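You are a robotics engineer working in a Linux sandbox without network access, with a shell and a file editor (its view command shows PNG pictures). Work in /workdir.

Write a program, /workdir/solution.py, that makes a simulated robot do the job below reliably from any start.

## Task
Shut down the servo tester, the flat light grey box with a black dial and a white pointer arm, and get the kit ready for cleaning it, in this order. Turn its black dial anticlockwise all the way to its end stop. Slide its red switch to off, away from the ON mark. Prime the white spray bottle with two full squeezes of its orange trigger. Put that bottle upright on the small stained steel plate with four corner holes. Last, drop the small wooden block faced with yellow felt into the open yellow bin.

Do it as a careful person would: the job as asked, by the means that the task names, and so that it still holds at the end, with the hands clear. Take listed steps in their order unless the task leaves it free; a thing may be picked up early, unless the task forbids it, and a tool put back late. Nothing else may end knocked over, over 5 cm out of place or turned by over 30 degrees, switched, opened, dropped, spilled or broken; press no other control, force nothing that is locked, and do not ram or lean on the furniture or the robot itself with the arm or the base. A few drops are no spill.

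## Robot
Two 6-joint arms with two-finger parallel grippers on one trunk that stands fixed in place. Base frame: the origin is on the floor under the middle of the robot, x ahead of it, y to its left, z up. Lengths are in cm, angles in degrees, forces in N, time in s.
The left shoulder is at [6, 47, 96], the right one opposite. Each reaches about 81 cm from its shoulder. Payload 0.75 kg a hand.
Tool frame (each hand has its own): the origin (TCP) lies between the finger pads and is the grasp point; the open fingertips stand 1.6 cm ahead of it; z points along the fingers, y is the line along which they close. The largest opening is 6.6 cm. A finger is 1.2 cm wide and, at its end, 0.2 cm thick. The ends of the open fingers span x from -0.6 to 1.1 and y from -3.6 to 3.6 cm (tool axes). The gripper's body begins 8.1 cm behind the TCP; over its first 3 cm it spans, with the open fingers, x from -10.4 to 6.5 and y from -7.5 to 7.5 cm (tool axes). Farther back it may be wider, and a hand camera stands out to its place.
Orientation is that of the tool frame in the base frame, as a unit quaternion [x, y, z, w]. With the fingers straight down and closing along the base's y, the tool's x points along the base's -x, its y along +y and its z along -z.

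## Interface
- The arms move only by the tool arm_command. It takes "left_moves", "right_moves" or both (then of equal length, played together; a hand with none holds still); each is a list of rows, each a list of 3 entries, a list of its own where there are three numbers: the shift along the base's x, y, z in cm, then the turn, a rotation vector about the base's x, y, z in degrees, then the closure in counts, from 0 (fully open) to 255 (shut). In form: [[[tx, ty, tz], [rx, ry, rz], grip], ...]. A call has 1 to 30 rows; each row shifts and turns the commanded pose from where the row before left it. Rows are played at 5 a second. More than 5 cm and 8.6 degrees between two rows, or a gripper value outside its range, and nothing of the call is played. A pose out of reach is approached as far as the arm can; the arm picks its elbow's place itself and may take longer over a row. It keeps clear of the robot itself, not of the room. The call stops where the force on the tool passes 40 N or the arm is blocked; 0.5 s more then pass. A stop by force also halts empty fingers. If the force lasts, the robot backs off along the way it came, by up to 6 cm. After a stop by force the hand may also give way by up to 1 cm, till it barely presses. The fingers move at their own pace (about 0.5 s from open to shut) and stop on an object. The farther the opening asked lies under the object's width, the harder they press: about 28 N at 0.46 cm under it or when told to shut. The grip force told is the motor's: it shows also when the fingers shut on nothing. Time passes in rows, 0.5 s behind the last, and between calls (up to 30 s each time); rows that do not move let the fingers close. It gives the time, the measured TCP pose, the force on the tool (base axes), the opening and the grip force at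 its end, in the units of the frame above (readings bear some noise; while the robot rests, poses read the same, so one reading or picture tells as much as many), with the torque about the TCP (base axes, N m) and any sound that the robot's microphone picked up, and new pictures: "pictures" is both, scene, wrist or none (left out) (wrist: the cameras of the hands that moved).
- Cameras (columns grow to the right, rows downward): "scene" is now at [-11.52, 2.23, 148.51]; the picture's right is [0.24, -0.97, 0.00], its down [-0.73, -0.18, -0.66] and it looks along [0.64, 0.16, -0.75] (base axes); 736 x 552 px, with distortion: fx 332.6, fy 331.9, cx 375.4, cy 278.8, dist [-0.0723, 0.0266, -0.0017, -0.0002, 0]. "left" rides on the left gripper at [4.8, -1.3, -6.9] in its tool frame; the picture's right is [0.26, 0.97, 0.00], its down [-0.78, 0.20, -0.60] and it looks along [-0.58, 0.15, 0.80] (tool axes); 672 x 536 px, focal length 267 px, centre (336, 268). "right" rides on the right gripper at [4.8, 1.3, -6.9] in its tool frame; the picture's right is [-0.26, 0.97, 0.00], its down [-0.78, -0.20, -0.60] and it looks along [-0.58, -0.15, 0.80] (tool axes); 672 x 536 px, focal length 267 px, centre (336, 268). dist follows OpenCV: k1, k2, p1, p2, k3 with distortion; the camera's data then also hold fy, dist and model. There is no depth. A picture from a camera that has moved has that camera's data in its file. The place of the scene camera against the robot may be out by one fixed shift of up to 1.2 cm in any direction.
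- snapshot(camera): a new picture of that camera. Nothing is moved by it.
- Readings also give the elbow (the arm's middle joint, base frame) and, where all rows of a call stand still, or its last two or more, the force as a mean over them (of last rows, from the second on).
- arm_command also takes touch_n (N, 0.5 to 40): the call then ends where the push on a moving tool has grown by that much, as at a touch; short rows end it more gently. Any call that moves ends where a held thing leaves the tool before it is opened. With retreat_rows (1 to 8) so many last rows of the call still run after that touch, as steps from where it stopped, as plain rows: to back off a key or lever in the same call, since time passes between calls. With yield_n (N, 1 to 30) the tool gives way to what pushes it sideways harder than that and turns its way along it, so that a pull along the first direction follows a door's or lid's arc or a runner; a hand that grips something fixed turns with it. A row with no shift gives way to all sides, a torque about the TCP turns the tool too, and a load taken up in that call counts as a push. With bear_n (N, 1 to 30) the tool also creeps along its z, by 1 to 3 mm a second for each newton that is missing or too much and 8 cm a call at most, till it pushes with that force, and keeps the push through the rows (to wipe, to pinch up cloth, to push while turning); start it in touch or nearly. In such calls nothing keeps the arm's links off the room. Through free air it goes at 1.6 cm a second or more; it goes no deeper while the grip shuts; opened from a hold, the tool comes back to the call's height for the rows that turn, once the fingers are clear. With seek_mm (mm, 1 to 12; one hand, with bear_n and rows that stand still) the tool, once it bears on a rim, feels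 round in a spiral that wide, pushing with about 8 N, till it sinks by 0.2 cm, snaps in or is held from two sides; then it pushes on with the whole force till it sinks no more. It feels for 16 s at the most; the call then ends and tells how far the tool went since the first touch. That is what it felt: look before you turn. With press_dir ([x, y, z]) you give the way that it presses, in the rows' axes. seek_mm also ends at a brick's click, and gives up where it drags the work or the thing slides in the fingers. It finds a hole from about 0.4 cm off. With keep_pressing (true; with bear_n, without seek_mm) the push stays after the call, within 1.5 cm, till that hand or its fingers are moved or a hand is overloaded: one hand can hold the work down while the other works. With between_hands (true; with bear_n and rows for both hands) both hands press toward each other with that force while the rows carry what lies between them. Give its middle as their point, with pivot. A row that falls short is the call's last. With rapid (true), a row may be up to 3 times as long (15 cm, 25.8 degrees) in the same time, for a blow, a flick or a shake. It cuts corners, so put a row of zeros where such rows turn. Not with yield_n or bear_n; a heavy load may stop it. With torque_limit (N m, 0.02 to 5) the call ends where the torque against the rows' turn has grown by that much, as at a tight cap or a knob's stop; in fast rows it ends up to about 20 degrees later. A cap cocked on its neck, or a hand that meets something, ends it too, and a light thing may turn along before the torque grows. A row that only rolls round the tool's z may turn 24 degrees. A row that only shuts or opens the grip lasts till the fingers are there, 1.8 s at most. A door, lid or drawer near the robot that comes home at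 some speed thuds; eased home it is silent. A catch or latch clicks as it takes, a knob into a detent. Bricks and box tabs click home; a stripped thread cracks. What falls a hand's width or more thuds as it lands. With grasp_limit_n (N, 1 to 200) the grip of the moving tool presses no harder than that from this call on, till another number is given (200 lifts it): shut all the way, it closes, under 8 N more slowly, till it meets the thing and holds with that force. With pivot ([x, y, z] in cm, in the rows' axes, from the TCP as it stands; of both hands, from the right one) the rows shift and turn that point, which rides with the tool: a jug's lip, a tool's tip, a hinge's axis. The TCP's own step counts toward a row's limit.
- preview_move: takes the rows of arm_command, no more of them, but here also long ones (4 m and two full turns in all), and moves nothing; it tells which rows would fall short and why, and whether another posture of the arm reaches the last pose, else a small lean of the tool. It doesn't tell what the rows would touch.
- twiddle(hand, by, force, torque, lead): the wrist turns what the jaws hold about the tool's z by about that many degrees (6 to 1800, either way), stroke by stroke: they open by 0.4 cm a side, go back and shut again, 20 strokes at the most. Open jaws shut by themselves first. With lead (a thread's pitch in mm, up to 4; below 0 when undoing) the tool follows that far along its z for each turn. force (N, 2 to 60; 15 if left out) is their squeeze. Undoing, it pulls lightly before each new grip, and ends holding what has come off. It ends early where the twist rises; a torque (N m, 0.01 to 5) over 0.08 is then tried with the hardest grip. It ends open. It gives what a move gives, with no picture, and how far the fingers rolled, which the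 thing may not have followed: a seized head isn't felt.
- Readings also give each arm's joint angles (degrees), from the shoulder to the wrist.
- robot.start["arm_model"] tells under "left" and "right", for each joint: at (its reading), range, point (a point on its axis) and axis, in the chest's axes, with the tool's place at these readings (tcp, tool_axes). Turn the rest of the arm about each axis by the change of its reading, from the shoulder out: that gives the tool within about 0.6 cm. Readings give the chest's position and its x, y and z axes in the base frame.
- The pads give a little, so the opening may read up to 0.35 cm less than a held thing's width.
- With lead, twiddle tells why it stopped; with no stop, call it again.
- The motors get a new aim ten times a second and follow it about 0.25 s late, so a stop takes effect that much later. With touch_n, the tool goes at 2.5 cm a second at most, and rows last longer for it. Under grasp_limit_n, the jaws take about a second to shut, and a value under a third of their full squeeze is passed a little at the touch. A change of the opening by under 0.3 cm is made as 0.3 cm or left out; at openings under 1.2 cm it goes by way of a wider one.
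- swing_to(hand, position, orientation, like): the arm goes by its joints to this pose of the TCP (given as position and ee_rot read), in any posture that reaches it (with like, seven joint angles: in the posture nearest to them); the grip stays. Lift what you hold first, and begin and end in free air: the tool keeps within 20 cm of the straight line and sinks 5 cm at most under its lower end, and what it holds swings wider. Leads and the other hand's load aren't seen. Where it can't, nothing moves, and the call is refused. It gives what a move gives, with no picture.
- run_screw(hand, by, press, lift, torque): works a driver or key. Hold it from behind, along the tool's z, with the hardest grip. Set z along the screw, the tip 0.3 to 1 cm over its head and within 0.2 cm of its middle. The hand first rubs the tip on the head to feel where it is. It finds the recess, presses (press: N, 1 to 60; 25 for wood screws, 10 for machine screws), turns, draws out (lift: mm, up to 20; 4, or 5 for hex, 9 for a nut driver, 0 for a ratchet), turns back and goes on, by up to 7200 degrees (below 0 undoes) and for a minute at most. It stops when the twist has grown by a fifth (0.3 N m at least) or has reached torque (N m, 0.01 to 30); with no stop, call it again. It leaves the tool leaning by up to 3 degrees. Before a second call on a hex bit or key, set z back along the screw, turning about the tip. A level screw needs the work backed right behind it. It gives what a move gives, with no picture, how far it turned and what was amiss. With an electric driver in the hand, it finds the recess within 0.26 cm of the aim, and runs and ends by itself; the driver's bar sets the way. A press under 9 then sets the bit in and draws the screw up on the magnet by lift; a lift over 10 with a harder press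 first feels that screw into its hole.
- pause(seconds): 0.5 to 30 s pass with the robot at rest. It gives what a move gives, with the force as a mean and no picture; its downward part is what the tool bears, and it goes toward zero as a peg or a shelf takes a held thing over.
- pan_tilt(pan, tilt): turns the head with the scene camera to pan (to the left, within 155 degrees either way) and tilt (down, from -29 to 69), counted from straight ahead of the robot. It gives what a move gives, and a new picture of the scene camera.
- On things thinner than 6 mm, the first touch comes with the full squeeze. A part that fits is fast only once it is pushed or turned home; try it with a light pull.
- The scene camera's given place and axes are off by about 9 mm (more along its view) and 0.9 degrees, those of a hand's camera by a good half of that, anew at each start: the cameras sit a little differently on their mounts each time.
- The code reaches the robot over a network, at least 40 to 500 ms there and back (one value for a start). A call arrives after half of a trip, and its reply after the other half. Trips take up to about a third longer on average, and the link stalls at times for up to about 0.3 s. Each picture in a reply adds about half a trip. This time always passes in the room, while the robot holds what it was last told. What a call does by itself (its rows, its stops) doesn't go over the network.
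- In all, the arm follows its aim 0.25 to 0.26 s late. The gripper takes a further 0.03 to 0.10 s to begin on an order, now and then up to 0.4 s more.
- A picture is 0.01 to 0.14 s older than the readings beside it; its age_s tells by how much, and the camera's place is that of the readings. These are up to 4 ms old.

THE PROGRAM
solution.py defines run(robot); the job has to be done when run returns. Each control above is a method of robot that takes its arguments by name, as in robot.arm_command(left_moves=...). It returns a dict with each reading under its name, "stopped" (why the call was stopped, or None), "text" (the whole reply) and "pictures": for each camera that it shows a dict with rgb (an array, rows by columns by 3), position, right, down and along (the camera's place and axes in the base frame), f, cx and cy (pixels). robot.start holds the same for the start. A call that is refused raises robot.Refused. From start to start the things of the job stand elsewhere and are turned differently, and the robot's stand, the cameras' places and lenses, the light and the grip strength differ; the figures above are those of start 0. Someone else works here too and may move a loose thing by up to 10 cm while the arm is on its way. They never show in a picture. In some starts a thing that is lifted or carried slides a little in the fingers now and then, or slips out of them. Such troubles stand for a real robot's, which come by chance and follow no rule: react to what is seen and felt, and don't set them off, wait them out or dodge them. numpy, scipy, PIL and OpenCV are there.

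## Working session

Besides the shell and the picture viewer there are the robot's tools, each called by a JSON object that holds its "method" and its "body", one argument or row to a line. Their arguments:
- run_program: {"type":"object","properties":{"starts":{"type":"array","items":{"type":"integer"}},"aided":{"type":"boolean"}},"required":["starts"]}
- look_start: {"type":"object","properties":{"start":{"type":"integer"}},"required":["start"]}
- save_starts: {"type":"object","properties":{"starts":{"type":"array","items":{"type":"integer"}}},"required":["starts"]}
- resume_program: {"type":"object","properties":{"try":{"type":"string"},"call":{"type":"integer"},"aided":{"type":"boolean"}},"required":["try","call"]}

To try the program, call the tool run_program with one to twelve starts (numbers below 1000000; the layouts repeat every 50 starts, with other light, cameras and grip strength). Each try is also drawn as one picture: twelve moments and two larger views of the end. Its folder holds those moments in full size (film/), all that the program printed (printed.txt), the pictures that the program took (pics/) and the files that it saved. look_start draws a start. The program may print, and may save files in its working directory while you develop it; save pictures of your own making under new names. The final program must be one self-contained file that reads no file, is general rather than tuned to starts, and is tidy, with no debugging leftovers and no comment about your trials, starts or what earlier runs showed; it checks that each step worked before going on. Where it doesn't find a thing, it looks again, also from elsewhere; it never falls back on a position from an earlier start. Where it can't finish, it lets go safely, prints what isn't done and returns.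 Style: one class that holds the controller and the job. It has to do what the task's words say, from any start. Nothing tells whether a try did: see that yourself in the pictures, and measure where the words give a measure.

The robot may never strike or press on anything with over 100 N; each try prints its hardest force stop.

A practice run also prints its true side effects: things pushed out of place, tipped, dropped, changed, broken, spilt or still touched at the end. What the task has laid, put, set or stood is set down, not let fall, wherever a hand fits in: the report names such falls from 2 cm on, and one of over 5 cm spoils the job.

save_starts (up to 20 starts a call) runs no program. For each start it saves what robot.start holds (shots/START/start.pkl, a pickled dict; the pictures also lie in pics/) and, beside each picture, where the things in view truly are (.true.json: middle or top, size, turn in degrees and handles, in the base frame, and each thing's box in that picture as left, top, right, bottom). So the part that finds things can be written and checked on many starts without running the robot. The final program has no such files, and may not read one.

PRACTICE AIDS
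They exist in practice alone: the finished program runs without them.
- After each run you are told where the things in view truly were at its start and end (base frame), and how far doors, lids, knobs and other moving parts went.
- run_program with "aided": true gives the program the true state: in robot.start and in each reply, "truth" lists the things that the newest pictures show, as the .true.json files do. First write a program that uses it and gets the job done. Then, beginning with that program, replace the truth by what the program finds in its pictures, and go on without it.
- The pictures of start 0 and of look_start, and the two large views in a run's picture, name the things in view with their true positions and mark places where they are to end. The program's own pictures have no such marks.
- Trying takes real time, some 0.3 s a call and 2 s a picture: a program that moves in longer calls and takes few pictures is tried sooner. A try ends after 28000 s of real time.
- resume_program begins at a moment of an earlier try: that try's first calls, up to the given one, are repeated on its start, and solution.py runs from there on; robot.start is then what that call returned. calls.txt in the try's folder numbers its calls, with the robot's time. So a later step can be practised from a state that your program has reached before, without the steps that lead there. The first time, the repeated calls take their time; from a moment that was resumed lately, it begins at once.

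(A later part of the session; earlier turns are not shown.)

```bash
cd /workdir && cat src/c_job.py
```

```text
# ---------------------------------------------------------------- the job

STANDOFF = 12
PARK = (28, 52, 119)
DIAL_STOP = 60
SWITCH_TOP = 4.0
PLATE_TOP, BIN_RIM = 0.5, 5.2
TRIGGER_OPEN, TRIGGER_SHUT, TRIGGER_TOP = 1.48, 0.8, 16.75
NECK_Z, BLOCK_GRIP_Z = 15.1, 2.7
HOVER = 2.5
ATTEMPTS = 12
AWKWARD = 4.5

# Expected errors: of a thing found from afar, of the hand against its readings, and their growth in a move.
THING_DOUBT = np.array([2, 2, 0.2, 0.3, 0.3, 7])
HAND_DOUBT = np.array([0.2, 0.2, 0.2, 2.5, 2.5, 2.5])
GROWING_DOUBT = np.array([0.15, 0.15, 0.02, 0.1, 0.1, 1, 0.1, 0.1, 0.1, 0.6, 0.6, 0.6])


def grasp_at(point, heading, lean, depth, roll=0):
    """Tool pose that has the point in the middle of the pads, depth ahead of the TCP."""
    return tool_pose(point, heading, lean) @ turn('z', roll) @ shift(-0.28, 0, -depth)


def about(point, pose):
    return shift(point) @ pose @ shift(-np.asarray(point))


def raised(pose, way):
    return shift(0, 0, way) @ pose


def backed(pose, way):
    return pose @ shift(0, 0, -way)


def option(cost, grasp, *stations):
    """A way to work on a thing: the tool's pose on it, and the poses that this frame then passes."""
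    return Record(cost=cost, grasp=grasp, stations=stations)


def new_thing(name, parts, sure, rests=()):
    """sure is the merit from which a find is trusted; rests are other ways in which the thing can lie."""
    return Record(name=name, parts=parts, sure=sure, rests=[np.eye(4), *rests], pose=None, merit=0.0, trust=1.0)


def corners(thing, pose):
    """The corners of the thing at a pose (or at each of a stack), as balls of no size."""
    return np.insert(apply(pose, np.vstack([part.points for part in thing.parts])), 3, 0, axis=-1)


class Job:
    """Controller of both arms and the steps of the job. A RuntimeError is a setback: the step starts anew."""

    def __init__(self, robot):
        self.robot = robot
        self.rng = np.random.default_rng(0)
        self.hands = [Record(name=name, side=side, opening=OPEN_GAP, slack=np.zeros(6), skew=np.eye(4),
                             mount_score=0.0, load=None, engaged=False, way_out=[])
                      for name, side in (('right', 1), ('left', -1))]
        self.read(robot.start)
        self.head = robot.start['head pan, tilt']
        for hand in self.hands:
            view = view_of(robot.start['pictures'][hand.name])
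            hand.mount = hand.given_mount = inv(hand.pose) @ view.pose
            self.calibrate(hand, view)
        self.bottle = new_thing('bottle', bottle_model(), 0.18)
        self.block = new_thing('block', block_model(), 0.33)
        self.bin = new_thing('bin', bin_model(), 0.3)
        self.tester = new_thing('tester', tester_model(), 0.17)
        self.plate = new_thing('plate', plate_model(), 0.17)
        self.things = [self.bottle, self.block, self.bin, self.tester, self.plate]
        self.drift = np.zeros(3)
        self.landmark = None
        self.doubt = None
        self.bench = None
        self.squeezes = 0
        self.dropped = False

    def run(self):
        steps = [('turn the dial to its stop', self.turn_dial),
                 ('slide the switch to off', self.switch_off),
                 ('prime the bottle', self.prime_bottle),
                 ('put the bottle on the plate', self.place_bottle),
                 ('drop the block into the bin', self.drop_block),
                 ('see that the bottle still stands on the plate', self.keep_bottle)]
        for number, (name, step) in enumerate(steps):
            if not self.attempt(name, step):
                print('Not done:', '; '.join(name for name, _ in steps[number:]))
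                return
        print('All done.')

    def attempt(self, name, step):
        """Run a step until it reports that its result holds; the hands end clear in any case."""
        for _ in range(ATTEMPTS):
            try:
                self.withdraw()
                if step():
                    break
            except (RuntimeError, self.robot.Refused) as setback:
                print(f'Setback ({name}): {setback}')
        else:
            step = None
        try:
            self.withdraw()
        except (RuntimeError, self.robot.Refused) as setback:
            print(f'Setback (withdrawing): {setback}')
        return step is not None

    # ------------------------------------------------------------ moving

    def read(self, reply):
        for hand in self.hands:
            hand.pose = shift(np.array(reply[hand.name + '_position']))
            hand.pose[:3, :3] = Rotation.from_quat(reply[hand.name + '_ee_rot']).as_matrix()
            hand.joints = np.delete(reply[hand.name + '_joint angles'], 2)
            hand.gap = reply[hand.name + '_finger_gap']

    def call(self, control, **arguments):
        reply = control(**arguments)
        self.read(reply)
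        if reply['stopped']:
            raise RuntimeError(reply['stopped'])
        return reply

    def play(self, hand, aims, openings, **options):
        """Send the steps between the aims as rows; gives the text of the replies."""
        rows = []
        for (a, b), opening in zip(pairwise(aims), openings):
            move, spin = step_between(a, b)
            count = int(max(norm(move) / 4.8, norm(spin) / 8.4)) + 1
            closure = int(np.clip(255 * (1 - opening / OPEN_GAP), 0, 255))
            rows += [[(move / count).tolist(), (spin / count).tolist(), closure]] * count
        return ' '.join(self.call(self.robot.arm_command, **{hand.name + '_moves': rows[i:i + 30]}, **options)['text']
                        for i in range(0, len(rows), 30))

    def grip(self, hand, opening, force=200):
        hand.opening = opening
        self.play(hand, [hand.pose] * 2, [opening], grasp_limit_n=force)

    def move(self, hand, *goals, pace=2.0, openings=None):
        """Lead the tool straight through the goals, allowing for the sag and friction of the joints."""
        flip = np.sign(hand.joints[4]) or 1
        path = straight([hand.pose] + [goal @ inv(hand.skew) for goal in goals], pace)
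        postures = solve(hand, path, flip)
        if not smooth(postures):
            raise RuntimeError('the arm cannot follow this line')
        aims = []
        for joints, change in zip(postures, np.diff(postures, axis=0, prepend=postures[:1])):
            band = friction_band(joints)
            hand.slack = np.clip(hand.slack + 12 * change, -band, band)
            aims.append(links(hand, joints + sag(joints) + hand.slack)[1])
        text = self.play(hand, aims, openings or [hand.opening] * len(path))
        hand.opening = openings[-1] if openings else hand.opening
        reached = solve(hand, hand.pose, flip)
        stuck = abs(reached - postures[0]) < 0.1
        hand.slack = np.clip(hand.slack + stuck * (postures[-1] - reached), -band, band)
        return text

    def settle(self, hand, goal, tolerance=0.12):
        for _ in range(4):
            miss, spin = step_between(hand.pose @ hand.skew, goal)
            if norm(miss) < tolerance and norm(spin) < 1:
                return
            self.move(hand, goal)
        if norm(step_between(hand.pose @ hand.skew, goal)[0]) > tolerance + 0.4:
            raise RuntimeError('the hand does not get to its place')

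    def swing(self, hand, joints):
        pose = links(hand, joints)[1]
        self.call(self.robot.swing_to, hand=hand.name, position=pose[:3, 3].tolist(),
                  orientation=Rotation.from_matrix(pose[:3, :3]).as_quat().tolist(),
                  like=np.insert(joints, 2, 0).tolist())
        band = friction_band(joints)
        hand.slack = np.clip(joints - hand.joints - sag(joints), -band, band)

    def travel(self, hand, goal):
        """Go through free air to a posture, by a way round if the direct one comes too near anything."""
        def room(joints):
            balls = arm_balls(hand, joints)
            return np.min([distance(balls, self.things), height(balls) - 3, wrist_radius(joints) - 4,
                           joint_room(joints)], axis=0)

        def way(via):
            return np.vstack([np.linspace(start, via, 9), np.linspace(via, goal, 9)[1:]])

        start = hand.joints
        middle, shares = (start + goal) / 2, np.linspace(0, 1, 17)
        wanted = np.minimum(6, np.minimum(room(start) + 15 * shares, room(goal) + 15 * shares[::-1])) - 1
        best, best_lack = None, np.inf
        for spread in np.linspace(0, 40, 300):
            postures = way(middle + spread * (self.rng.standard_normal(6) - (0, 0.5, 0, 0, 0, 0)))
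            lack = (wanted - room(postures)).max()
            if lack < best_lack:
                best, best_lack = postures, lack
            if lack <= 0:
                break
        if best_lack > 2:
            raise RuntimeError('no free way')
        for number, joints in enumerate(best):
            far = abs(joints - hand.joints).max() > (8 if number == 8 and spread else 40)
            if number == 16 or far and abs(joints[4]) > 15:
                self.swing(hand, joints)

    def park(self, hand):
        goal = solve(hand, tool_pose(np.multiply(PARK, (1, -hand.side, 1)), 0, 15), 1)
        if abs(goal - hand.joints).max() > 8:
            self.travel(hand, goal)

    def set_down(self, hand, goal):
        """Lower what the hand holds to the goal, and on until it is borne."""
        load = hand.load
        for depth in (0.6, 1.2, 1.8):
            target = raised(goal, -depth) @ load.grasp
            self.move(hand, target, pace=0.5)
            if (hand.pose @ hand.skew)[2, 3] > target[2, 3] + 0.2:
                break
        self.release(hand, load.opening)
        load.thing.pose = goal

    def release(self, hand, opening):
        self.grip(hand, opening)
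        hand.load = None

    def put_back(self, hand):
        """Set what the hand holds down where it came from or, failing that, where it is."""
        load = hand.load
        origin, load.origin = load.origin, None
        if hand.gap < load.width - 1:
            self.release(hand, load.opening)
        elif origin is None:
            self.set_down(hand, raised(load.thing.pose, load.height - load.thing.pose[2, 3]))
        else:
            self.bring(hand, raised(origin, HOVER))
            self.set_down(hand, origin)

    def back_out(self, hand):
        """Free the fingers from the work and draw them straight back, as far as the arm can."""
        while hand.way_out:
            self.settle(hand, hand.way_out.pop(0), 0.25)
        pose, flip = hand.pose @ hand.skew, np.sign(hand.joints[4]) or 1
        for way in np.arange(STANDOFF, 2, -1.5):
            if smooth(solve(hand, straight([hand.pose, backed(hand.pose, way + 0.5)], 2), flip)):
                self.move(hand, backed(pose, 2), backed(pose, way))
                break
        hand.engaged = False

    def withdraw(self):
        """Let go safely of whatever is held and take both hands out of the way."""
        for hand in self.hands:
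            if hand.load:
                self.put_back(hand)
            elif hand.engaged and hand.opening < hand.gap - 0.3:
                self.grip(hand, hand.gap + 1.5)
            if hand.engaged:
                self.back_out(hand)
            self.park(hand)

    # ------------------------------------------------------------ seeing

    def picture(self, camera):
        return view_of(self.robot.snapshot(camera=camera)['pictures'][camera])

    def scene_view(self):
        view = self.picture('scene')
        view.pose = shift(self.drift) @ view.pose
        for hand in self.hands:
            balls = arm_balls(hand, hand.joints)
            centres = apply(inv(view.pose), balls[:, :3])
            for pixel, radius in zip(project(view, centres), (balls[:, 3] + 1) * view.focus[0] / centres[:, 2]):
                if radius > 0:
                    cv2.circle(view.hidden, pixel.astype(int).tolist(), int(radius), 1, -1)
        return view

    def calibrate(self, hand, view):
        """Learn from the open fingers' outline how the camera truly sits on the hand."""
        for depth in (-1.3, -0.45, 0.45, 1.3):
            seed = hand.given_mount @ shift(0, 0, depth)
            fit = locate(finger_model(hand.gap), view, lambda state: inv(seed @ twist(state)),
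                         np.diag([0.4, 0.4, 0.3, 0.5, 0.5, 0.5]) ** 2, self.rng)
            if fit.score > hand.mount_score:
                hand.mount, hand.mount_score = seed @ twist(fit.state), fit.score

    def hand_view(self, hand):
        """A picture of the hand's camera, placed by all that is known, with the fingers masked."""
        view = self.picture(hand.name)
        hand.pose = view.pose @ inv(hand.given_mount)
        if hand.mount_score < 0.87 and hand.gap > OPEN_GAP - 0.2:
            self.calibrate(hand, view)
        view.pose = hand.pose @ hand.skew @ hand.mount
        hide(view, finger_model(hand.gap), inv(hand.mount), 7)
        if hand.load:
            hide(view, hand.load.thing.parts, inv(hand.load.grasp @ hand.mount), 12)
        return view

    def views(self):
        """The scene from the head, then the bench from each hand in turn."""
        for pan, tilt in ((0, 45), (-20, 36)):
            if abs(np.subtract(self.head, (pan, tilt))).max() > 2:
                self.head = self.call(self.robot.pan_tilt, pan=pan, tilt=tilt)['head pan, tilt']
            yield self.scene_view()
        for (x, y, heading), hand in product(((34, 16, 15), (44, 30, 60)), self.hands):
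            self.travel(hand, solve(hand, tool_pose((x, -y * hand.side, 120), heading * hand.side, 20), 1))
            self.grip(hand, OPEN_GAP)
            view = self.hand_view(hand)
            self.park(hand)
            yield view

    def find(self, thing, view, maps):
        """Look for the thing where it last was, else everywhere."""
        fits = [] if thing.pose is None else [settle_on(thing.parts, view, maps, thing.pose, self.rng, 4)]
        for rest in thing.rests:
            if not any(fit.merit > 1.2 * thing.sure for fit in fits):
                fits.append(search(thing.parts, view, maps, rest, self.rng))
        fits[0].merit *= thing.trust
        fit = max(fits, key=lambda fit: fit.merit)
        if fit.merit > max(thing.merit, 0.6 * thing.sure):
            thing.pose, thing.merit = fit.pose, fit.merit
            hide(view, thing.parts, inv(view.pose) @ thing.pose, 1)

    def survey(self, *needed):
        """Find all things anew, looking from further places while a needed one is in doubt."""
        for thing in self.things:
            thing.trust, thing.merit = 1.5 if thing.merit >= thing.sure else 1.0, 0.0
        for number, view in enumerate(self.views()):
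            maps = likeness(view)
            for thing in self.things:
                if thing.merit < thing.sure:
                    self.find(thing, view, maps)
            if number == 0:
                self.bench = Record(view=view, likeness=maps['bench'])
                self.use_landmark()
            if all(thing.merit >= thing.sure for thing in needed):
                break
        for thing in needed:
            if not thing.merit:
                raise RuntimeError(f'the {thing.name} is not to be seen')

    def use_landmark(self):
        """Learn the scene camera's error from a thing that a hand has just seen from near."""
        if self.landmark and self.landmark.thing.merit:
            error = self.landmark.position - self.landmark.thing.pose[:3, 3]
            if norm(error) < 7:
                self.correct_scene(error)
        self.landmark = None

    def correct_scene(self, error, but=None):
        correction = shift(error[0], error[1])
        self.drift = self.drift + correction[:3, 3]
        self.bench.view.pose = correction @ self.bench.view.pose
        for thing in self.things:
            if thing is not but and thing.pose is not None:
                thing.pose = correction @ thing.pose

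    def look(self, hand, thing, loose=None):
        """Fit the thing in the hand's picture, and with it the hand's skew against its readings.

        loose gives how far the thing may have been pushed since the last look; without it, the other
        things are put right along with this one. Gives the picture, truly placed.
        """
        view = self.hand_view(hand)
        if loose is not None:
            self.doubt[:6, :6] += np.diag(np.square(loose))

        def place(state):
            camera = hand.pose @ hand.skew @ twist(state[..., 6:]) @ hand.mount
            return inv(camera) @ thing.pose @ twist(state[..., :6])

        fit = locate(thing.parts, view, place, self.doubt, self.rng, 12)
        if fit.score < 0.25 or fit.seen < 0.15:
            thing.merit = 0.0
            raise RuntimeError(f'the {thing.name} is not where it was')
        error = thing.pose[:3, :3] @ fit.state[:3]
        thing.pose, hand.skew = thing.pose @ twist(fit.state[:6]), hand.skew @ twist(fit.state[6:])
        if norm(error) > 3.5:
            self.landmark = Record(thing=thing, position=thing.pose[:3, 3])
            raise RuntimeError(f'the {thing.name} is {norm(error):.0f} cm from where it seemed to be')
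        if loose is None:
            self.correct_scene(error, but=thing)
        self.doubt = fit.cov + np.diag(GROWING_DOUBT ** 2)
        view.pose = hand.pose @ hand.skew @ hand.mount
        return view

    def first_look(self, hand, thing):
        """Look at a thing that is known only from the scene picture."""
        self.doubt = np.diag(np.r_[THING_DOUBT, HAND_DOUBT] ** 2)
        self.doubt[:3, :3] = thing.pose[:3, :3].T @ self.doubt[:3, :3] @ thing.pose[:3, :3]
        self.doubt[3:6, 3:6] = thing.pose[:3, :3].T @ self.doubt[3:6, 3:6] @ thing.pose[:3, :3]
        return self.look(hand, thing)

    def look_at_load(self, hand):
        """See how the held thing now lies in the fingers."""
        load = hand.load
        view = self.picture(hand.name)
        hide(view, finger_model(hand.gap), inv(hand.mount), 7)
        fit = locate(load.thing.parts, view, lambda state: inv(hand.mount) @ twist(state) @ inv(load.grasp),
                     np.diag([0.4, 0.15, 0.4, 1.5, 6, 1.5]) ** 2, self.rng, 12)
        if fit.score > 0.3:
            load.grasp = load.grasp @ inv(twist(fit.state))

    # ------------------------------------------------------------ planning

    def clearance(self, hand, postures, thing):
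        """Least distance of the arm to the bench and to all things but the one that it works on."""
        balls = arm_balls(hand, postures)
        body, fingers = balls[..., :-FINGER_BALLS, :], balls[..., -FINGER_BALLS:, :]
        others = [other for other in self.things if other is not thing]
        tall = [other for other in others if other is self.bottle]
        return np.min([distance(body, others), distance(fingers, tall), height(body) + 1])

    def plan(self, thing, options):
        """The best of the options, with the hand and the first posture for it, or None if none is feasible."""
        options = list(options)
        if not options:
            return None
        keys = np.array([[thing.pose, *choice.stations] @ choice.grasp for choice in options])
        keys = np.concatenate([backed(keys[:, :1], STANDOFF), keys, backed(keys[:, -1:], 8)], axis=1)
        fingers = np.insert(apply(keys[:, 1], GRIPPER_BALLS[-FINGER_BALLS:, :3]), 3, GRIPPER_BALLS[-FINGER_BALLS:, 3], 2)
        beside = distance(fingers, [other for other in self.things if other not in (thing, self.plate)])
        costs = [choice.cost for choice in options] + 2 * (1.5 - beside).clip(0) ** 2
        plans = []
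        for hand, flip in product(self.hands, (1, -1)):
            strains = strain(solve(hand, keys, flip)).max(1)
            plans += [Record(cost=cost + worst ** 3 + worst ** 10, hand=hand, flip=flip, poses=poses, thing=thing,
                             grasp=choice.grasp, origin=thing.pose, stations=choice.stations, drift=self.drift)
                      for choice, cost, poses, worst in zip(options, costs, keys, strains) if worst < 1.15]
        best = None
        for plan in sorted(plans, key=lambda plan: plan.cost):
            if best and plan.cost >= best.cost:
                break
            postures = solve(plan.hand, straight(plan.poses, 4), plan.flip)
            worst = strain(postures).max()
            if worst < 1.15 and smooth(postures):
                room = self.clearance(plan.hand, postures, thing)
                plan.cost += 0.1 * max(0, 6 - room) ** 2 + 3 * max(0, 2.5 - room) + 20 * max(0, worst - 1)
                plan.start = postures[0]
                if room > 0.7 and not (best and plan.cost >= best.cost):
                    best = plan
        return best

    def suppose(self, thing, pose, planner):
        """What the planner gives with the thing at another pose."""
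        true_pose, thing.pose = thing.pose, pose
        plan = planner()
        thing.pose = true_pose
        return plan

    def approach(self, plan, opening, stops=(7, 3.5)):
        """Bring the open fingers before the thing, steering by the hand's camera."""
        if not plan:
            raise RuntimeError('no hand gets at it')
        hand, thing = plan.hand, plan.thing
        self.grip(hand, OPEN_GAP)
        self.travel(hand, plan.start)
        hand.skew = np.eye(4)
        self.first_look(hand, thing)
        hand.opening, hand.engaged = opening, True
        self.settle(hand, backed(thing.pose @ plan.grasp, STANDOFF - 1), 0.6)
        for way in stops:
            self.settle(hand, backed(thing.pose @ plan.grasp, way), 0.3)
            view = self.look(hand, thing)
        return view

    def close_in(self, plan):
        for way in (2.2, 0):
            self.settle(plan.hand, backed(plan.thing.pose @ plan.grasp, way))

    def pinch(self, hand, force, least, most):
        self.grip(hand, 0, force)
        self.call(self.robot.pause, seconds=0.5)
        if not least < hand.gap < most:
            raise RuntimeError(f'the fingers shut to {hand.gap:.1f} cm, which is not what they should hold')
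```

```bash
cd /workdir && cat src/d_steps.py
```

```text
    # ------------------------------------------------------------ carrying

    def plan_bottle(self, goals):
        """Take the bottle by its neck, clear of the trigger, to one of the goals (cost, pose)."""
        start, options = self.bottle.pose, []
        grasps = [*product(range(-90, 91, 15), (60, 75, 88)), *product((170, 180, -170), [88])]
        for (heading, lean), (cost, goal) in product(grasps, goals):
            grasp = grasp_at((0, 0, NECK_Z), heading, lean, 0.2)
            if all(abs(bearing((pose @ grasp)[:2, 2])) < 115 for pose in (start, goal)):
                options.append(option(cost + abs(lean - 80) / 40 + (heading / 180) ** 2, grasp,
                                      raised(start, HOVER), raised(goal, HOVER), goal))
        return self.plan(self.bottle, options)

    def plan_block(self, goals):
        """Take the block from above, across its width, to one of the goals (cost, pose)."""
        start, options = self.block.pose, []
        grasps = [(lean / 60, grasp_at((0, 0, BLOCK_GRIP_Z + (lean > 50) * 0.3), side, lean, 0.6))
                  for side, lean in product((0, 180), (0, 15, 30, 40, 48, 56))]
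        for (cost, goal), detour in product(goals, (0, 8)):
            stations = raised(start, HOVER), shift(-detour, 0, 4) @ between(start, goal, 0.4), raised(goal, 5), goal
            options += [option(cost + effort + detour / 20, grasp, *stations) for effort, grasp in grasps]
        return self.plan(self.block, options)

    def pick_up(self, plan):
        """Grasp the bottle or the block."""
        opening, least, most = (4.8, 2, 3.3) if plan and plan.thing is self.bottle else (OPEN_GAP, 3.9, 4.9)
        self.approach(plan, opening)
        hand, thing = plan.hand, plan.thing
        self.close_in(plan)
        self.pinch(hand, 200, least, most)
        hand.load = Record(thing=thing, grasp=inv(thing.pose) @ hand.pose @ hand.skew, origin=thing.pose,
                           height=thing.pose[2, 3], opening=opening, width=hand.gap)

    def carry(self, hand, *stations, pace=1.5):
        """Move what the hand holds through the stations, and see that it is still held."""
        load = hand.load
        try:
            self.move(hand, *(station @ load.grasp for station in stations), pace=pace)
        finally:
            load.thing.pose = hand.pose @ hand.skew @ inv(load.grasp)
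        if hand.gap < load.width - 1:
            raise RuntimeError(f'the {load.thing.name} has slipped out')

    def lift(self, hand, level):
        """Raise what the hand holds till it truly is that high above where it stood."""
        load = hand.load
        goal = raised(load.thing.pose, load.height + level - load.thing.pose[2, 3])
        for _ in range(3):
            if load.thing.pose[2, 3] < goal[2, 3] - 0.4:
                self.carry(hand, goal, pace=0.8)

    def bring(self, hand, goal):
        """Carry to the goal. The joints' friction can pass for a stop, so it is tried once more, higher and slower."""
        try:
            self.lift(hand, HOVER)
            self.carry(hand, *self.route(hand, goal))
        except RuntimeError:
            if hand.gap < hand.load.width - 1:
                raise
            self.lift(hand, HOVER + 1.3)
            self.carry(hand, *self.route(hand, raised(goal, 1)), goal, pace=0.7)

    def route(self, hand, goal):
        """Stations that take what the hand holds to the goal, as low as the things on the way allow."""
        thing, start = hand.load.thing, hand.load.thing.pose
        others = [other for other in self.things if other not in (thing, self.plate)]
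        way = goal[:3, 3] - start[:3, 3]
        side = np.cross(way, (0, 0, 1)) / max(norm(way[:2]), 1e-3)
        flip, routes = np.sign(hand.joints[4]), []
        for level, aside in product(BENCH_Z + np.array([0, 5.5, 8]), (0, -4, 4, -8, 8, -13, 13)):
            stations = [raised(pose, max(0, level - pose[2, 3]))
                        for pose in (start, shift(aside * side) @ between(start, goal, 0.5), goal)]
            path = straight([start, *stations, goal], 3)
            postures = solve(hand, path @ hand.load.grasp @ inv(hand.skew), flip)
            if smooth(postures):
                room = min(distance(corners(thing, path), others).min(), self.clearance(hand, postures, thing))
                cost = (level - BENCH_Z) / 3 + abs(aside) / 10 + max(0, 3 - room) ** 2 + strain(postures).max() ** 6
                routes.append((cost, stations))
        if not routes:
            raise RuntimeError('no way to carry it there')
        return [*min(routes, key=lambda route: route[0])[1], goal]

    def transfer(self, plan):
        """Pick the thing up and set it down at the plan's last station."""
        self.pick_up(plan)
        hand, goal = plan.hand, shift(self.drift - plan.drift) @ plan.stations[-1]
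        self.bring(hand, raised(goal, HOVER))
        self.look_at_load(hand)
        self.settle(hand, raised(goal, 1.2) @ hand.load.grasp, 0.3)
        self.set_down(hand, goal)

    # ------------------------------------------------------------ making room

    def is_bare(self, points):
        view = self.bench.view
        return sample(self.bench.likeness, project(view, apply(inv(view.pose), points))) > 0.1

    def is_free(self, thing, pose, margin):
        """Whether the thing could stand there on the bare bench, with a margin round its foot."""
        points = corners(thing, np.eye(4))[:, :3]
        rim = points[points[:, 2] < 1] * (1, 1, 0)
        rim = rim * (1 + margin / norm(rim, axis=1, keepdims=True))
        foot = apply(pose, np.vstack([rim, 0.7 * rim, 0.35 * rim]))
        bare = self.is_bare(foot) | (norm(foot - thing.pose[:3, 3], axis=1) < 5.5)
        others = [other for other in self.things if other is not thing]
        return bare.mean() > 0.98 and distance(np.insert(foot, 3, 0.5, axis=1), others) > 0

    def removals(self, thing):
        """Ways to carry the thing to some free place: plan, what carries it out, and the pose that it gives."""
        planner = self.plan_bottle if thing is self.bottle else self.plan_block
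        spots = bench_grid(1.5)
        away = norm(spots - thing.pose[:3, 3], axis=1)
        spots = spots[(away < 28) & (self.is_bare(spots) | (away < 3))]
        goals = (shift(self.rng.choice(spots)) @ turn('z', bearing(thing.pose[:2, 0]) + change)
                 for change in self.rng.uniform(-100, 100, 3000))
        for goal in islice((goal for goal in goals if self.is_free(thing, goal, 1.8)), 400):
            yield planner([(norm(goal - thing.pose) / 30, goal)]), self.transfer, goal

    def pokes(self):
        """Ways to turn the block lengthwise to a hand by pushing one end round, given like the removals."""
        start = self.block.pose
        for end, face, askew in product((1, -1), (1, -1), range(45, 106, 15)):
            heading = face * (askew if end > 0 else 180 - askew)
            turns = about((-2 * end, 0, 0), turn('z', end * face * np.linspace(-20, askew - 20, 6)))
            tips = apply(turns, (2.4 * end, -2.45 * face, 2))[:, 0]
            stations = [start @ shift(tip - tips[0]) for tip in tips[1:]]
            if self.is_free(self.block, start @ turns[-1], 0.5):
                options = [option(0.5 + lean / 60, grasp_at(tips[0], heading, lean, 1.6), *stations)
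                           for lean in (20, 35, 48, 56)]
                yield self.plan(self.block, options), self.poke, start @ turns[-1]

    def poke(self, plan):
        self.approach(plan, OPEN_GAP, stops=[7])
        self.grip(plan.hand, 0)
        self.close_in(plan)
        frame = self.block.pose @ inv(plan.origin)
        self.move(plan.hand, *(frame @ station @ plan.grasp for station in plan.stations), pace=0.6)
        self.block.merit = 0.0

    def make_room(self, planner, *movers):
        """If the planner's plan is awkward or missing, move one of the movers so that it gets better.

        Tells whether something was moved.
        """
        plan = planner()
        limit = plan.cost if plan else np.inf
        for mover in movers:
            if limit < AWKWARD or mover.merit < mover.sure:
                continue
            ways = []
            for first, action, pose in chain(self.pokes() if mover is self.block else [], self.removals(mover)):
                second = first and first.cost < limit and self.suppose(mover, pose, planner)
                if second and first.cost + second.cost < limit:
                    ways.append((first.cost + second.cost, first, action))
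                if len(ways) == 14:
                    break
            if ways:
                _, first, action = min(ways, key=lambda way: way[0])
                action(first)
                return True
        return False

    # ------------------------------------------------------------ the steps
    # A step gives True once it has seen its result, and else is run again.

    def plan_dial(self):
        return self.plan(self.tester, [
            option(lean / 50 + (stroke < 90), grasp_at(DIAL, heading, lean, 0.75),
                   *(self.tester.pose @ about(DIAL, turn('z', share * stroke)) for share in (0.5, 1)))
            for heading, lean, stroke in product(range(-180, 180, 15), (0, 12, 24, 36), (90, 46))])

    def turn_dial(self):
        self.survey(self.tester, self.bottle)
        if self.make_room(self.plan_dial, self.bottle):
            return False
        plan = self.plan_dial()
        view = self.approach(plan, 4.2)
        hand, tester = plan.hand, self.tester
        mark = dial_mark(view, inv(view.pose) @ tester.pose)
        if mark is None:
            raise RuntimeError('the mark on the dial does not show')
        stroke = min(bearing((inv(plan.origin) @ plan.stations[-1])[:2, 0]), max(wrap(DIAL_STOP - mark), 0) + 9)
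        self.close_in(plan)
        self.pinch(hand, 8, 1.7, 2.7)
        held = inv(tester.pose) @ hand.pose @ hand.skew
        self.move(hand, *(tester.pose @ about(DIAL, turn('z', angle)) @ held for angle in np.linspace(0, stroke, 19)[1:]),
                  pace=4)
        self.grip(hand, 4.2)
        self.move(hand, backed(hand.pose @ hand.skew, 4))
        self.grip(hand, OPEN_GAP)
        self.doubt[6:, 6:] += np.diag(HAND_DOUBT ** 2)
        view = self.look(hand, tester, (0.5, 0.5, 0, 0, 0, 4))
        mark = dial_mark(view, inv(view.pose) @ tester.pose)
        return mark is not None and abs(mark - DIAL_STOP) < 5

    def plan_switch(self):
        knob, options = np.r_[SWITCH_ON[:2], SWITCH_TOP], []
        for heading, lean in product(range(-180, 180, 15), (0, 12, 24, 36)):
            depth = 1.6 - (0.38 - 0.5 * np.sin(np.radians(lean))) / np.cos(np.radians(lean))
            options.append(option(lean / 50 + abs(wrap(heading, 90)) / 30, grasp_at(knob, heading, lean, depth),
                                  self.tester.pose @ shift(-SWITCH_TRAVEL)))
        return self.plan(self.tester, options)

    def switch_off(self):
        self.survey(self.tester, self.bottle)
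        if self.make_room(self.plan_switch, self.bottle):
            return False
        plan = self.plan_switch()
        view = self.approach(plan, 3.2)
        hand, tester = plan.hand, self.tester
        slid = switch_travel(view, inv(view.pose) @ tester.pose, self.rng) or 0.0
        if slid < 0.85 * SWITCH_TRAVEL:
            plan.grasp = shift(-slid) @ plan.grasp
            self.close_in(plan)
            self.pinch(hand, 200, 0.7, 2.1)
            start = hand.pose @ hand.skew
            end = tester.pose @ shift(slid - SWITCH_TRAVEL - 0.5) @ inv(tester.pose) @ start
            self.move(hand, raised(start, -1), raised(end, -1), end, pace=0.3)
            self.grip(hand, 3.2)
            self.move(hand, backed(hand.pose @ hand.skew, 4))
        self.grip(hand, OPEN_GAP)
        tester.parts = tester_model(SWITCH_TRAVEL)
        view = self.look(hand, tester, (0.5, 0.5, 0, 0, 0, 4))
        slid = switch_travel(view, inv(view.pose) @ tester.pose, self.rng) or 0.0
        tester.parts = tester_model(slid)
        return slid > 0.85 * SWITCH_TRAVEL

    def plan_trigger(self):
        """Span neck and trigger from the side, with the fingers' upper edges at TRIGGER_TOP."""
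        options = []
        for side, lean in product((-90, 90), (55, 65, 75, 88)):
            edge = (1 + 0.6 * np.cos(np.radians(lean))) / np.sin(np.radians(lean))
            grasp = grasp_at((TRIGGER_OPEN, 0, TRIGGER_TOP - edge), side, lean, 0.4)
            if abs(bearing((self.bottle.pose @ grasp)[:2, 2])) < 115:
                options.append(option(abs(lean - 85) / 25, grasp))
        return self.plan(self.bottle, options)

    def prime_bottle(self):
        bottle = self.bottle
        self.survey(bottle)
        if self.make_room(self.plan_trigger, bottle):
            return False
        plan = self.plan_trigger()
        self.approach(plan, OPEN_GAP)
        hand, start, forward = plan.hand, bottle.pose @ plan.grasp, bottle.pose[:3, 0]
        self.close_in(plan)
        # The open fingers barely clear neck and trigger and could drag the bottle, so they leave below the trigger.
        hand.way_out = [raised(start, -1.4), shift(-1.2 * forward) @ raised(start, -1.6)]
        stages = [shift(share * (TRIGGER_SHUT - TRIGGER_OPEN) * forward) @ start for share in (0.1, 0.5, 1, 1, 1)]
        while self.squeezes < 2:
            heard = self.move(hand, *stages, openings=[5.7, 5.1, 4.4, 0, 0])
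            full = 'click' in heard or 4 < hand.gap < 4.9
            self.squeezes += full
            self.move(hand, *stages[1::-1], start, openings=[5.1, 5.7, OPEN_GAP])
            if not full:
                raise RuntimeError('the trigger did not go all the way')
            self.settle(hand, start, 0.2)
        return True

    def on_plate(self, tolerance):
        offset = (inv(self.plate.pose) @ self.bottle.pose)[:2, 3]
        return (abs(offset) < (tolerance + 0.7, tolerance)).all()

    def plan_placing(self):
        centre, own, goals = self.plate.pose[:3, 3], bearing(self.bottle.pose[:2, 0]), []
        for change in range(-120, 121, 20):
            across = abs(wrap(own + change - bearing(self.plate.pose[:2, 0]), 180))
            goal = shift(centre[0], centre[1], BENCH_Z + PLATE_TOP) @ turn('z', own + change)
            if distance(corners(self.bottle, goal), [self.block]) > 0.5:
                goals.append((abs(change) / 150 + across / 150, goal))
        return self.plan_bottle(goals)

    def place_bottle(self):
        bottle, block = self.bottle, self.block
        self.survey(bottle, self.plate)
        if self.on_plate(1.5):
            return True
        if self.make_room(self.plan_placing, bottle, block):
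            return False
        plan = self.plan_placing()
        # On the plate the bottle may bar the way to the block; then the block is moved aside first.
        if not (plan and self.bin.merit and not self.dropped
                and self.make_room(lambda: self.suppose(bottle, plan.stations[-1], self.plan_drop), block)):
            self.transfer(plan)
        return False

    def keep_bottle(self):
        self.survey(self.bottle, self.plate)
        return self.on_plate(2.5) or self.place_bottle()

    def plan_drop(self):
        """Hold the block with its lowest edge just inside the bin, tipped if that eases the arm."""
        goals = []
        for side, skew, tip, pitch in product((0, 180), (0, -10, 10), (0, -14, 14, -28, 28), (0, -20, 20)):
            pose = turn('z', side + skew) @ about((0, 0, 1.85), turn('y', pitch) @ turn('x', tip))
            level = BIN_RIM + 1.3 - BLOCK_GRIP_Z + 2.7 * abs(np.sin(np.radians(tip)))
            goals.append(((abs(skew) + abs(tip) + abs(pitch)) / 20, self.bin.pose @ raised(pose, level)))
        return self.plan_block(goals)

    def sight_bin(self):
        """Whether the block has left the bench and a look from near shows it in the bin."""
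        self.survey(self.bin)
        plan = self.plan(self.bin, [option(lean / 50, grasp_at((0, 0, BIN_RIM), heading, lean, 0))
                                    for heading, lean in product(range(0, 360, 30), (0, 20, 40))])
        view = self.approach(plan, OPEN_GAP, stops=[7])
        return bin_filled(view, inv(view.pose) @ self.bin.pose)

    def drop_block(self):
        block, box = self.block, self.bin
        if self.dropped and self.sight_bin():
            return True
        self.dropped = False
        if not self.keep_bottle():
            return False
        self.survey(block, box)
        if self.make_room(self.plan_drop, block):
            return False
        plan = self.plan_drop()
        if not plan and self.make_room(self.plan_drop, self.bottle):
            return False
        in_bin = plan and inv(box.pose) @ plan.stations[-1]
        self.pick_up(plan)
        hand = plan.hand
        self.dropped = True
        self.bring(hand, raised(box.pose @ in_bin, 5))
        self.look_at_load(hand)
        self.first_look(hand, box)
        self.settle(hand, raised(box.pose @ in_bin, 2.5) @ hand.load.grasp, 0.25)
        self.look(hand, box)
        self.settle(hand, box.pose @ in_bin @ hand.load.grasp, 0.25)
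        self.release(hand, 5.8)
        self.move(hand, raised(hand.pose @ hand.skew, 4))
        self.grip(hand, OPEN_GAP)
        block.pose, block.merit = None, 0.0
        view = self.look(hand, box, (0.5, 0.5, 0, 0, 0, 4))
        return bin_filled(view, inv(view.pose) @ box.pose)


def run(robot):
    Job(robot).run()
```

```bash
cd /workdir && cat dev/hook.py dev/exp.py; ls runs
```

```text
import sys, time, json, traceback
sys.path.insert(0, '/workdir/dev')
import lib
np.set_printoptions(linewidth=200, suppress=True, precision=2)
G = globals()


class Spy:
    def __init__(s, robot):
        s.r = robot; s.start = robot.start; s.Refused = robot.Refused; s.truth = {}; s.n = 0; s.note(robot.start); s.time = 0
    def note(s, r):
        for t in r.get('truth', []):
            o = s.truth.get(t['name'])
            if o and t['name'] in lib.NAMES.values() and 'centre' in t and norm(np.subtract(t['centre'], o['centre'])) > 0.8:
                print('      [%d] MOVED' % s.n, t['name'][-6:], np.round(o['centre'], 1), '>', np.round(t['centre'], 1), 'yaw', o.get('yaw'), '>', t.get('yaw'), t.get('tilt', ''))
            s.truth[t['name']] = t
        s.time = r.get('time', getattr(s, 'time', 0))
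        return r
    def __getattr__(s, name):
        def f(**k):
            s.n += 1
            r = s.note(getattr(s.r, name)(**k))
            if 'heard' in r.get('text', ''): print('      [%d] heard' % s.n, r['text'].split('heard')[-1][:60].strip())
            if r.get('stopped'): print('      [%d] STOPPED' % s.n, r['stopped'], [(r[h + '_position'], r[h + '_force'], r[h + '_joint angles']) for h in ('left', 'right') if h + '_moves' in k or k.get('hand') == h])
            return r
        return f


class DevJob(Job):
    ims = []
    def say(s, *a): print('%5.1f [%d]' % (s.robot.time, s.robot.n), *a, flush=True)
    def err(s, thing):
        if thing.pose is None: return '-'
        try: T = lib.true_pose(G, s.robot.truth, thing.name)
        except KeyError: return '(%.1f %.1f %.1f y%.0f t%.0f)' % (*thing.pose[:3, 3], bearing(thing.pose[:2, 0]), tilt_of(thing.pose))
        e = thing.pose[:3, 3] - T[:3, 3]
        return 'err(%.1f %.1f %.1f y%.0f t%.0f)' % (*e, wrap(bearing(thing.pose[:2, 0]) - bearing(T[:2, 0]), 360 if thing.name in ('bottle', 'tester') else 180), tilt_of(thing.pose))
    def attempt(s, name, step):
        def logged():
            s.say('==', name)
            r = step(); s.say('   ->', r); return r
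        return super().attempt(name, logged)
    def survey(s, *needed):
        t = time.process_time()
        try: super().survey(*needed)
        finally: s.say('survey %.1fs' % (time.process_time() - t), ' '.join('%s %.2f %s' % (t.name, t.merit, s.err(t)) for t in s.things))
    def approach(s, p, *a, **k):
        if p:
            z = p.poses[1][:3, 2]
            s.say('plan', p.thing.name, p.hand.name, 'flip', p.flip, 'cost %.2f' % p.cost, 'heading %.0f lean %.0f' % (bearing(-p.poses[1][:2, 0] + z[:2]), 180 - tilt_of(p.poses[1])), p.start.round(), 'goal', p.stations[-1][:2, 3].round() if len(p.stations) else '')
        return super().approach(p, *a, **k)
    def poke(s, p):
        s.say('POKE'); super().poke(p)
    def lift(s, hand, level):
        super().lift(hand, level); s.say('  lifted %.1f' % (hand.load.thing.pose[2, 3] - hand.load.height), 'gap', hand.gap)
    def make_room(s, *a):
        t = time.process_time(); r = super().make_room(*a)
        if r or time.process_time() - t > 3: s.say('ROOM', r, '%.0fs' % (time.process_time() - t))
        return r
    def look(s, hand, thing, loose=None):
        try: return super().look(hand, thing, loose)
        finally:
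            f, parts, view, place = LAST
            s.say('  look', thing.name, 'score %.2f seen %.2f' % (f.score, f.seen), s.err(thing), 'd', f.state[[0, 1, 2, 5]], 'skew', step_between(np.eye(4), hand.skew)[1].round(1), 'mount %.2f' % hand.mount_score)
            s.keep(thing.name)
    def keep(s, name):
        f, parts, view, place = LAST
        s.ims.append(lib.label(lib.draw(G, parts, view, place(f.state) if not hasattr(f, 'placed') else f.placed, 300, 25), '%d %s %.2f' % (s.robot.n, name, f.score)))
    def look_at_load(s, hand):
        super().look_at_load(hand); f = LAST[0]; s.say('  load score %.2f seen %.2f' % (f.score, f.seen), f.state); s.keep('load')
    def close_in(s, plan):
        super().close_in(plan); m, r = step_between(plan.hand.pose @ plan.hand.skew, plan.thing.pose @ plan.grasp); s.say('  closed in, miss', m, r.round(1))
    def pinch(s, hand, *a):
        try: super().pinch(hand, *a)
        finally: s.say('  pinch gap', hand.gap)
    def move(s, hand, *goals, **k):
        r = super().move(hand, *goals, **k)
        if k.get('openings'): s.say('  squeeze gap', hand.gap)
        if k.get('pace') in (0.3, 0.5): s.say('  slow move miss', step_between(hand.pose @ hand.skew, goals[-1])[0], 'gap', hand.gap)
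        return r


def _wrap(name):
    f = G[name]
    def g(*a, **k):
        r = f(*a, **k); print('        ', name, r); return r
    G[name] = g
for _n in ('dial_mark', 'switch_travel', 'bin_filled'): _wrap(_n)
_locate = locate
LAST = None
def locate(parts, view, place, cov, rng, effort=8):
    f = _locate(parts, view, place, cov, rng, effort)
    f.placed = place(f.state)
    v = Record(**vars(view))
    G['LAST'] = (f, parts, v, place)
    return f


def run(robot):
    job = DevJob(Spy(robot))
    try: job.run()
    except Exception: traceback.print_exc(file=sys.stdout); raise
    finally:
        if job.ims: lib.sheet(job.ims, 'looks.png', 6)
        print('cpu %.0f s' % time.process_time())


def run(robot):
    z = [0, 0, 0]
    st = robot.start
    h = 'right'
    def tell(tag, r):
        b = [t for t in r.get('truth', []) if t['name'] == 'flux remover bottle']
        print(tag, r[h + '_position'], r[h + '_finger_gap'], r[h + '_joint angles'], b and (b[0]['centre'], b[0]['yaw'], b[0].get('tilt')))
    tell('start', st)
    robot.snapshot(camera=h)
    r = robot.arm_command(right_moves=[[z, z, 70]], pictures='wrist'); tell('open', r)
    back = -Rotation.from_quat(r[h + '_ee_rot']).as_matrix()[:, 2]
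    for k in range(3):
        r = robot.arm_command(right_moves=[[(back * 1.0 + (0, 0, 1.2 * (k == 0))).tolist(), z, 70]] * 2, pictures='wrist'); tell('back', r)
003_start3
004_start8
005_start25
006_start8
007_start3
007_start8
008_start8
009_start8
010_start1
010_start16
010_start2
010_start24
010_start5
010_start6
011_start0
012_start1
012_start2
012_start24
012_start5
013_start2
014_start2
015_start13
015_start16
015_start23
015_start24
015_start5
015_start9
016_start1
016_start2
016_start24
016_start3
016_start4
016_start5
017_start5
018_start5
019_start16
019_start2
019_start22
019_start24
019_start5
019_start9
020_start9
021_start9
022_start5
023_start22
```

```bash
cd /workdir && cp -r src src_v2 && cat dev/t_plan.py && grep -h MOVED runs/019_*/log.txt | cut -c1-140 | head -70
```

```text
import sys; sys.path.insert(0,'/workdir/dev')
from lib import *
exec(source('a_base','b_arm','c_job')+'\n'+source('d_steps'))
G=globals()
class Off(Job):
    def __init__(s,n,seed):
        st=pickle.load(open(f'shots/{n}/start.pkl','rb'))
        s.calibrate=lambda *a:None
        super().__init__(Record(start=st)); th=truth(n); s.rng=np.random.default_rng(seed)
        for t in s.things: t.pose=true_pose(G,th,t.name); t.merit=1
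        s.seed=seed; s.out=[]
    def jog(s,t):
        for _ in range(100 if s.seed else 0):
            old=t.pose; t.pose=shift(*s.rng.uniform(-7,7,2))@old@turn('z',s.rng.uniform(-20,20))
            c=np.insert(apply(t.pose,np.vstack([p.points for p in t.parts])),3,1,axis=1)
            if t.pose[0,3]>s.tester.pose[0,3]-9 and distance(c,[o for o in s.things if o is not t])>0: break
            t.pose=old
    def is_bare(s,p):
        t=s.tester.pose[:3,3]
        return (p[...,0]>t[0]-13)&(p[...,0]<t[0]+11)&(p[...,1]>t[1])&(p[...,1]<t[1]+78)
    def transfer(s,plan):
        a=plan.thing.pose[:2,3]; plan.thing.pose=plan.stations[-1]
        s.out.append('{%s %s %.1f %.0f,%.0f>%.0f,%.0f}'%(plan.thing.name,plan.hand.name[0],plan.cost,*a,*plan.thing.pose[:2,3]))
    def pokes(s):
        for p,a,pose in super().pokes():
            if p: p.result=pose
            yield p,a,pose
    def poke(s,plan):
        s.out.append('{poke %s %.1f y%.0f>%.0f}'%(plan.hand.name[0],plan.cost,bearing(s.block.pose[:2,0]),bearing(plan.result[:2,0]))); s.block.pose=plan.result
    def go(s):
        for name,planner,movers in (('dial',s.plan_dial,[s.bottle]),('sw',s.plan_switch,[s.bottle]),('trig',s.plan_trigger,[s.bottle]),
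             ('plate',s.plan_placing,[s.bottle,s.block]),('bin',s.plan_drop,[s.block])):
            if name=='trig': s.jog(s.bottle)
            if name=='bin': s.jog(s.block)
            s.make_room(planner,*movers); p=planner()
            if not p: s.out.append(name+' FAIL'); continue
            if name=='plate':
                if s.make_room(lambda:s.suppose(s.bottle,p.stations[-1],s.plan_drop),s.block): p=planner()
                s.bottle.pose=p.stations[-1]
            s.out.append('%s %s %.1f'%(name,p.hand.name[0],p.cost))
        return ' '.join(s.out)
if __name__=='__main__':
    seed=int(sys.argv[1])
    for n in [int(a) for a in sys.argv[2:]] or range(30):
        t=time.time(); print(n,Off(n,seed*100+n if seed else 0).go(),'%.0fs'%(time.time()-t),flush=True)
      [121] MOVED bottle [ 57.4 -13.6 101.3] > [ 57.4 -13.3 102.2] yaw 163.0 > 163.0 2
      [122] MOVED bottle [ 57.4 -13.3 102.2] > [ 57.5 -13.9 103.7] yaw 163.0 > 163.0 1
      [123] MOVED bottle [ 57.5 -13.9 103.7] > [ 53.5  -6.6 104. ] yaw 163.0 > -166.0 1
      [127] MOVED bottle [ 53.6  -6.7 102.7] > [ 53.7  -6.7 101.3] yaw -167.0 > -167.0 1
      [146] MOVED  block [48.4  0.9 91.8] > [49.6 -0.2 91.8] yaw -135.0 > -130.0 0
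      [165] MOVED  block [49.6 -0.2 91.8] > [50.5 -0.8 91.8] yaw -130.0 > -126.0 0
      [196] MOVED bottle [ 53.9  -6.4 101.5] > [ 53.8  -6.8 102.4] yaw -166.0 > -167.0 1
      [198] MOVED bottle [ 54.   -6.7 102.5] > [ 54.1  -6.9 103.3] yaw -167.0 > -167.0 2
      [201] MOVED bottle [ 54.2  -6.8 103.7] > [ 63.2  -0.3 105.4] yaw -167.0 > -156.0 1
      [202] MOVED bottle [ 63.2  -0.3 105.4] > [ 61.   -2.2 102.4] yaw -156.0 > -159.0 2
      [203] MOVED bottle [ 61.   -2.2 102.4] > [ 61.3  -2.3 104.5] yaw -159.0 > -158.0 2
      [206] MOVED bottle [ 61.2  -2.3 104.2] > [ 60.9  -2.4 103.1] yaw -158.0 > -159.0 3
      [207] MOVED bottle [ 60.9  -2.4 103.1] > [ 60.9  -2.5 101.9] yaw -159.0 > -159.0 2
      [226] MOVED  block [50.4 -0.6 91.8] > [51.6 -1.6 91.8] yaw -128.0 > -136.0 0
      [245] MOVED  block [51.6 -1.6 91.8] > [52.3 -2.7 91.8] yaw -136.0 > -133.0 0
      [266] MOVED  block [52.3 -2.8 91.8] > [53.1 -4.5 91.9] yaw -133.0 > -112.0 1
      [291] MOVED bottle [ 61.   -2.5 101.8] > [ 61.1  -2.5 102.7] yaw -156.0 > -156.0 1
      [293] MOVED bottle [ 61.1  -2.5 102.7] > [ 61.2  -2.4 103.7] yaw -156.0 > -155.0 2
      [294] MOVED bottle [ 61.2  -2.4 103.7] > [ 61.3  -2.5 104.7] yaw -155.0 > -155.0 1
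      [296] MOVED bottle [ 61.3  -2.6 104.4] > [ 61.5  -1.9 101.8] yaw -156.0 > -156.0 3
      [297] MOVED bottle [ 61.5  -1.9 101.8] > [ 61.8  -2.1 105. ] yaw -156.0 > -156.0 2
      [298] MOVED bottle [ 61.8  -2.1 105. ] > [ 60.8  -2.8 102.7] yaw -156.0 > -156.0 1
      [299] MOVED bottle [ 60.8  -2.8 102.7] > [ 60.8  -2.3 101.2] yaw -156.0 > -156.0 0
      [343] MOVED bottle [ 61.5  -2.  101.4] > [ 61.8  -2.  102.2] yaw -156.0 > -156.0 2
      [346] MOVED bottle [ 62.   -2.  102.6] > [ 62.3  -1.9 103.5] yaw -155.0 > -155.0 3
      [351] MOVED bottle [ 62.2  -2.  103.7] > [ 61.5  -2.1 101.9] yaw -155.0 > -156.0 2
      [96] MOVED  block [45.6  0.7 91.9] > [45.6  0.7 94. ] yaw 73.0 > 73.0 0
      [97] MOVED  block [45.6  0.7 94. ] > [45.9  2.3 94.8] yaw 73.0 > 10.0 3
      [99] MOVED  block [45.9  2.3 94.8] > [46.1  2.4 93. ] yaw 10.0 > 11.0 9
      [126] MOVED bottle [ 56.7 -28.3 101.2] > [ 56.8 -28.6 102.4] yaw -62.0 > -62.0 1
      [127] MOVED bottle [ 56.8 -28.6 102.4] > [ 56.7 -28.2 103.7] yaw -62.0 > -61.0 0
      [128] MOVED bottle [ 56.7 -28.2 103.7] > [ 57.6  -3.1 104. ] yaw -61.0 > -59.0 1
      [130] MOVED bottle [ 57.6  -3.1 104. ] > [ 57.6  -3.  102.7] yaw -59.0 > -59.0 1
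      [131] MOVED bottle [ 57.6  -3.  102.7] > [ 57.7  -3.1 101.8] yaw -59.0 > -60.0 1
      [160] MOVED  block [46.   2.8 91.9] > [45.9  3.  93.9] yaw 12.0 > 12.0 0
      [161] MOVED  block [45.9  3.  93.9] > [45.8  2.6 94.9] yaw 12.0 > 12.0 0
      [162] MOVED  block [45.8  2.6 94.9] > [ 55.1  20.9 101. ] yaw 12.0 > -26.0 17
      [165] MOVED  block [ 55.1  20.9 101. ] > [55.8 22.  98.4] yaw -26.0 > -30.0 14
      [167] MOVED  block [55.8 22.  98.4] > [55.7 21.7 95.8] yaw -30.0 > -28.0 15
      [169] MOVED  block [56.  21.6 95.4] > [56.1 21.9 92.2] yaw -27.0 > -38.0 0
      [22] MOVED tester [ 58.1 -29.8  92.7] > [ 58.7 -31.2  93.1] yaw -91.0 > -87.0 2
      [100] MOVED bottle [ 59.8  -0.6 101.4] > [ 60.   -0.5 102.4] yaw 2.0 > 2.0 1
      [105] MOVED bottle [ 60.   -0.2 103.2] > [ 59.7  -0.4 101.6] yaw 2.0 > 2.0 1
      [136] MOVED bottle [ 59.8  -0.4 101.7] > [ 59.9  -0.4 102.5] yaw 2.0 > 2.0 1
      [139] MOVED bottle [ 59.8  -0.5 101.8] > [ 59.8  -0.2 102.8] yaw 2.0 > 2.0 3
      [142] MOVED bottle [ 59.9  -0.2 103. ] > [ 59.9  -0.3 102.2] yaw 2.0 > 3.0 4
      [143] MOVED bottle [ 59.9  -0.3 102.2] > [ 59.9   0.2 103.4] yaw 3.0 > 3.0 2
      [144] MOVED bottle [ 59.9   0.2 103.4] > [ 59.7   0.1 102.1] yaw 3.0 > 2.0 1
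      [145] MOVED bottle [ 59.7   0.1 102.1] > [ 59.6  -0.3 101.3] yaw 2.0 > 1.0 3
      [147] MOVED bottle [ 59.9   0.1 101.3] > [ 50.7  -0.9 101.2] yaw 0.0 > 76.0 0
      [148] MOVED bottle [ 50.7  -0.9 101.2] > [28.1  9.1 17.9] yaw 76.0 > -133.0 125
      [149] MOVED bottle [28.1  9.1 17.9] > [63.1 73.2  2.3] yaw -133.0 > 168.0 94
      [113] MOVED bottle [ 69.4 -12.6 102.7] > [ 69.1 -12.6 101.8] yaw 99.0 > 99.0 1
      [114] MOVED bottle [ 69.1 -12.6 101.8] > [ 69.3 -12.4 103.3] yaw 99.0 > 99.0 3
      [117] MOVED bottle [ 69.3 -12.6 103.5] > [ 69.5 -12.8 102.3] yaw 99.0 > 99.0 0
      [118] MOVED bottle [ 69.5 -12.8 102.3] > [ 69.4 -12.9 101.2] yaw 99.0 > 99.0 0
      [144] MOVED bottle [ 69.6 -12.8 102.7] > [ 69.2 -12.7 101.9] yaw 99.0 > 98.0 2
      [145] MOVED bottle [ 69.2 -12.7 101.9] > [ 69.5 -12.5 104.2] yaw 98.0 > 98.0 2
      [150] MOVED bottle [ 69.3 -12.7 103.5] > [ 69.7 -13.  102.6] yaw 98.0 > 99.0 1
      [151] MOVED bottle [ 69.7 -13.  102.6] > [ 69.5 -12.9 101.3] yaw 99.0 > 99.0 1
      [181] MOVED bottle [ 69.4 -12.8 101.9] > [ 69.6 -13.  102.8] yaw 99.0 > 98.0 1
      [184] MOVED bottle [ 69.6 -12.9 103.3] > [ 69.7 -12.8 104.3] yaw 99.0 > 99.0 1
      [186] MOVED bottle [ 69.7 -12.8 104. ] > [ 69.  -11.4 105.4] yaw 99.0 > 100.0 1
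      [187] MOVED bottle [ 69.  -11.4 105.4] > [ 69.7 -13.2 103.2] yaw 100.0 > 98.0 1
      [188] MOVED bottle [ 69.7 -13.2 103.2] > [ 69.2 -13.  101.3] yaw 98.0 > 99.0 2
      [215] MOVED bottle [ 69.6 -12.9 102.4] > [ 69.7 -12.7 103.7] yaw 99.0 > 99.0 2
      [218] MOVED bottle [ 69.9 -13.2 103.7] > [ 69.5 -13.2 103. ] yaw 98.0 > 98.0 2
      [219] MOVED bottle [ 69.5 -13.2 103. ] > [ 69.7 -13.1 104.5] yaw 98.0 > 98.0 2
      [220] MOVED bottle [ 69.7 -13.1 104.5] > [ 69.5 -12.9 102.1] yaw 98.0 > 99.0 2
      [221] MOVED bottle [ 69.5 -12.9 102.1] > [ 69.6 -12.9 103.4] yaw 99.0 > 98.0 3
```

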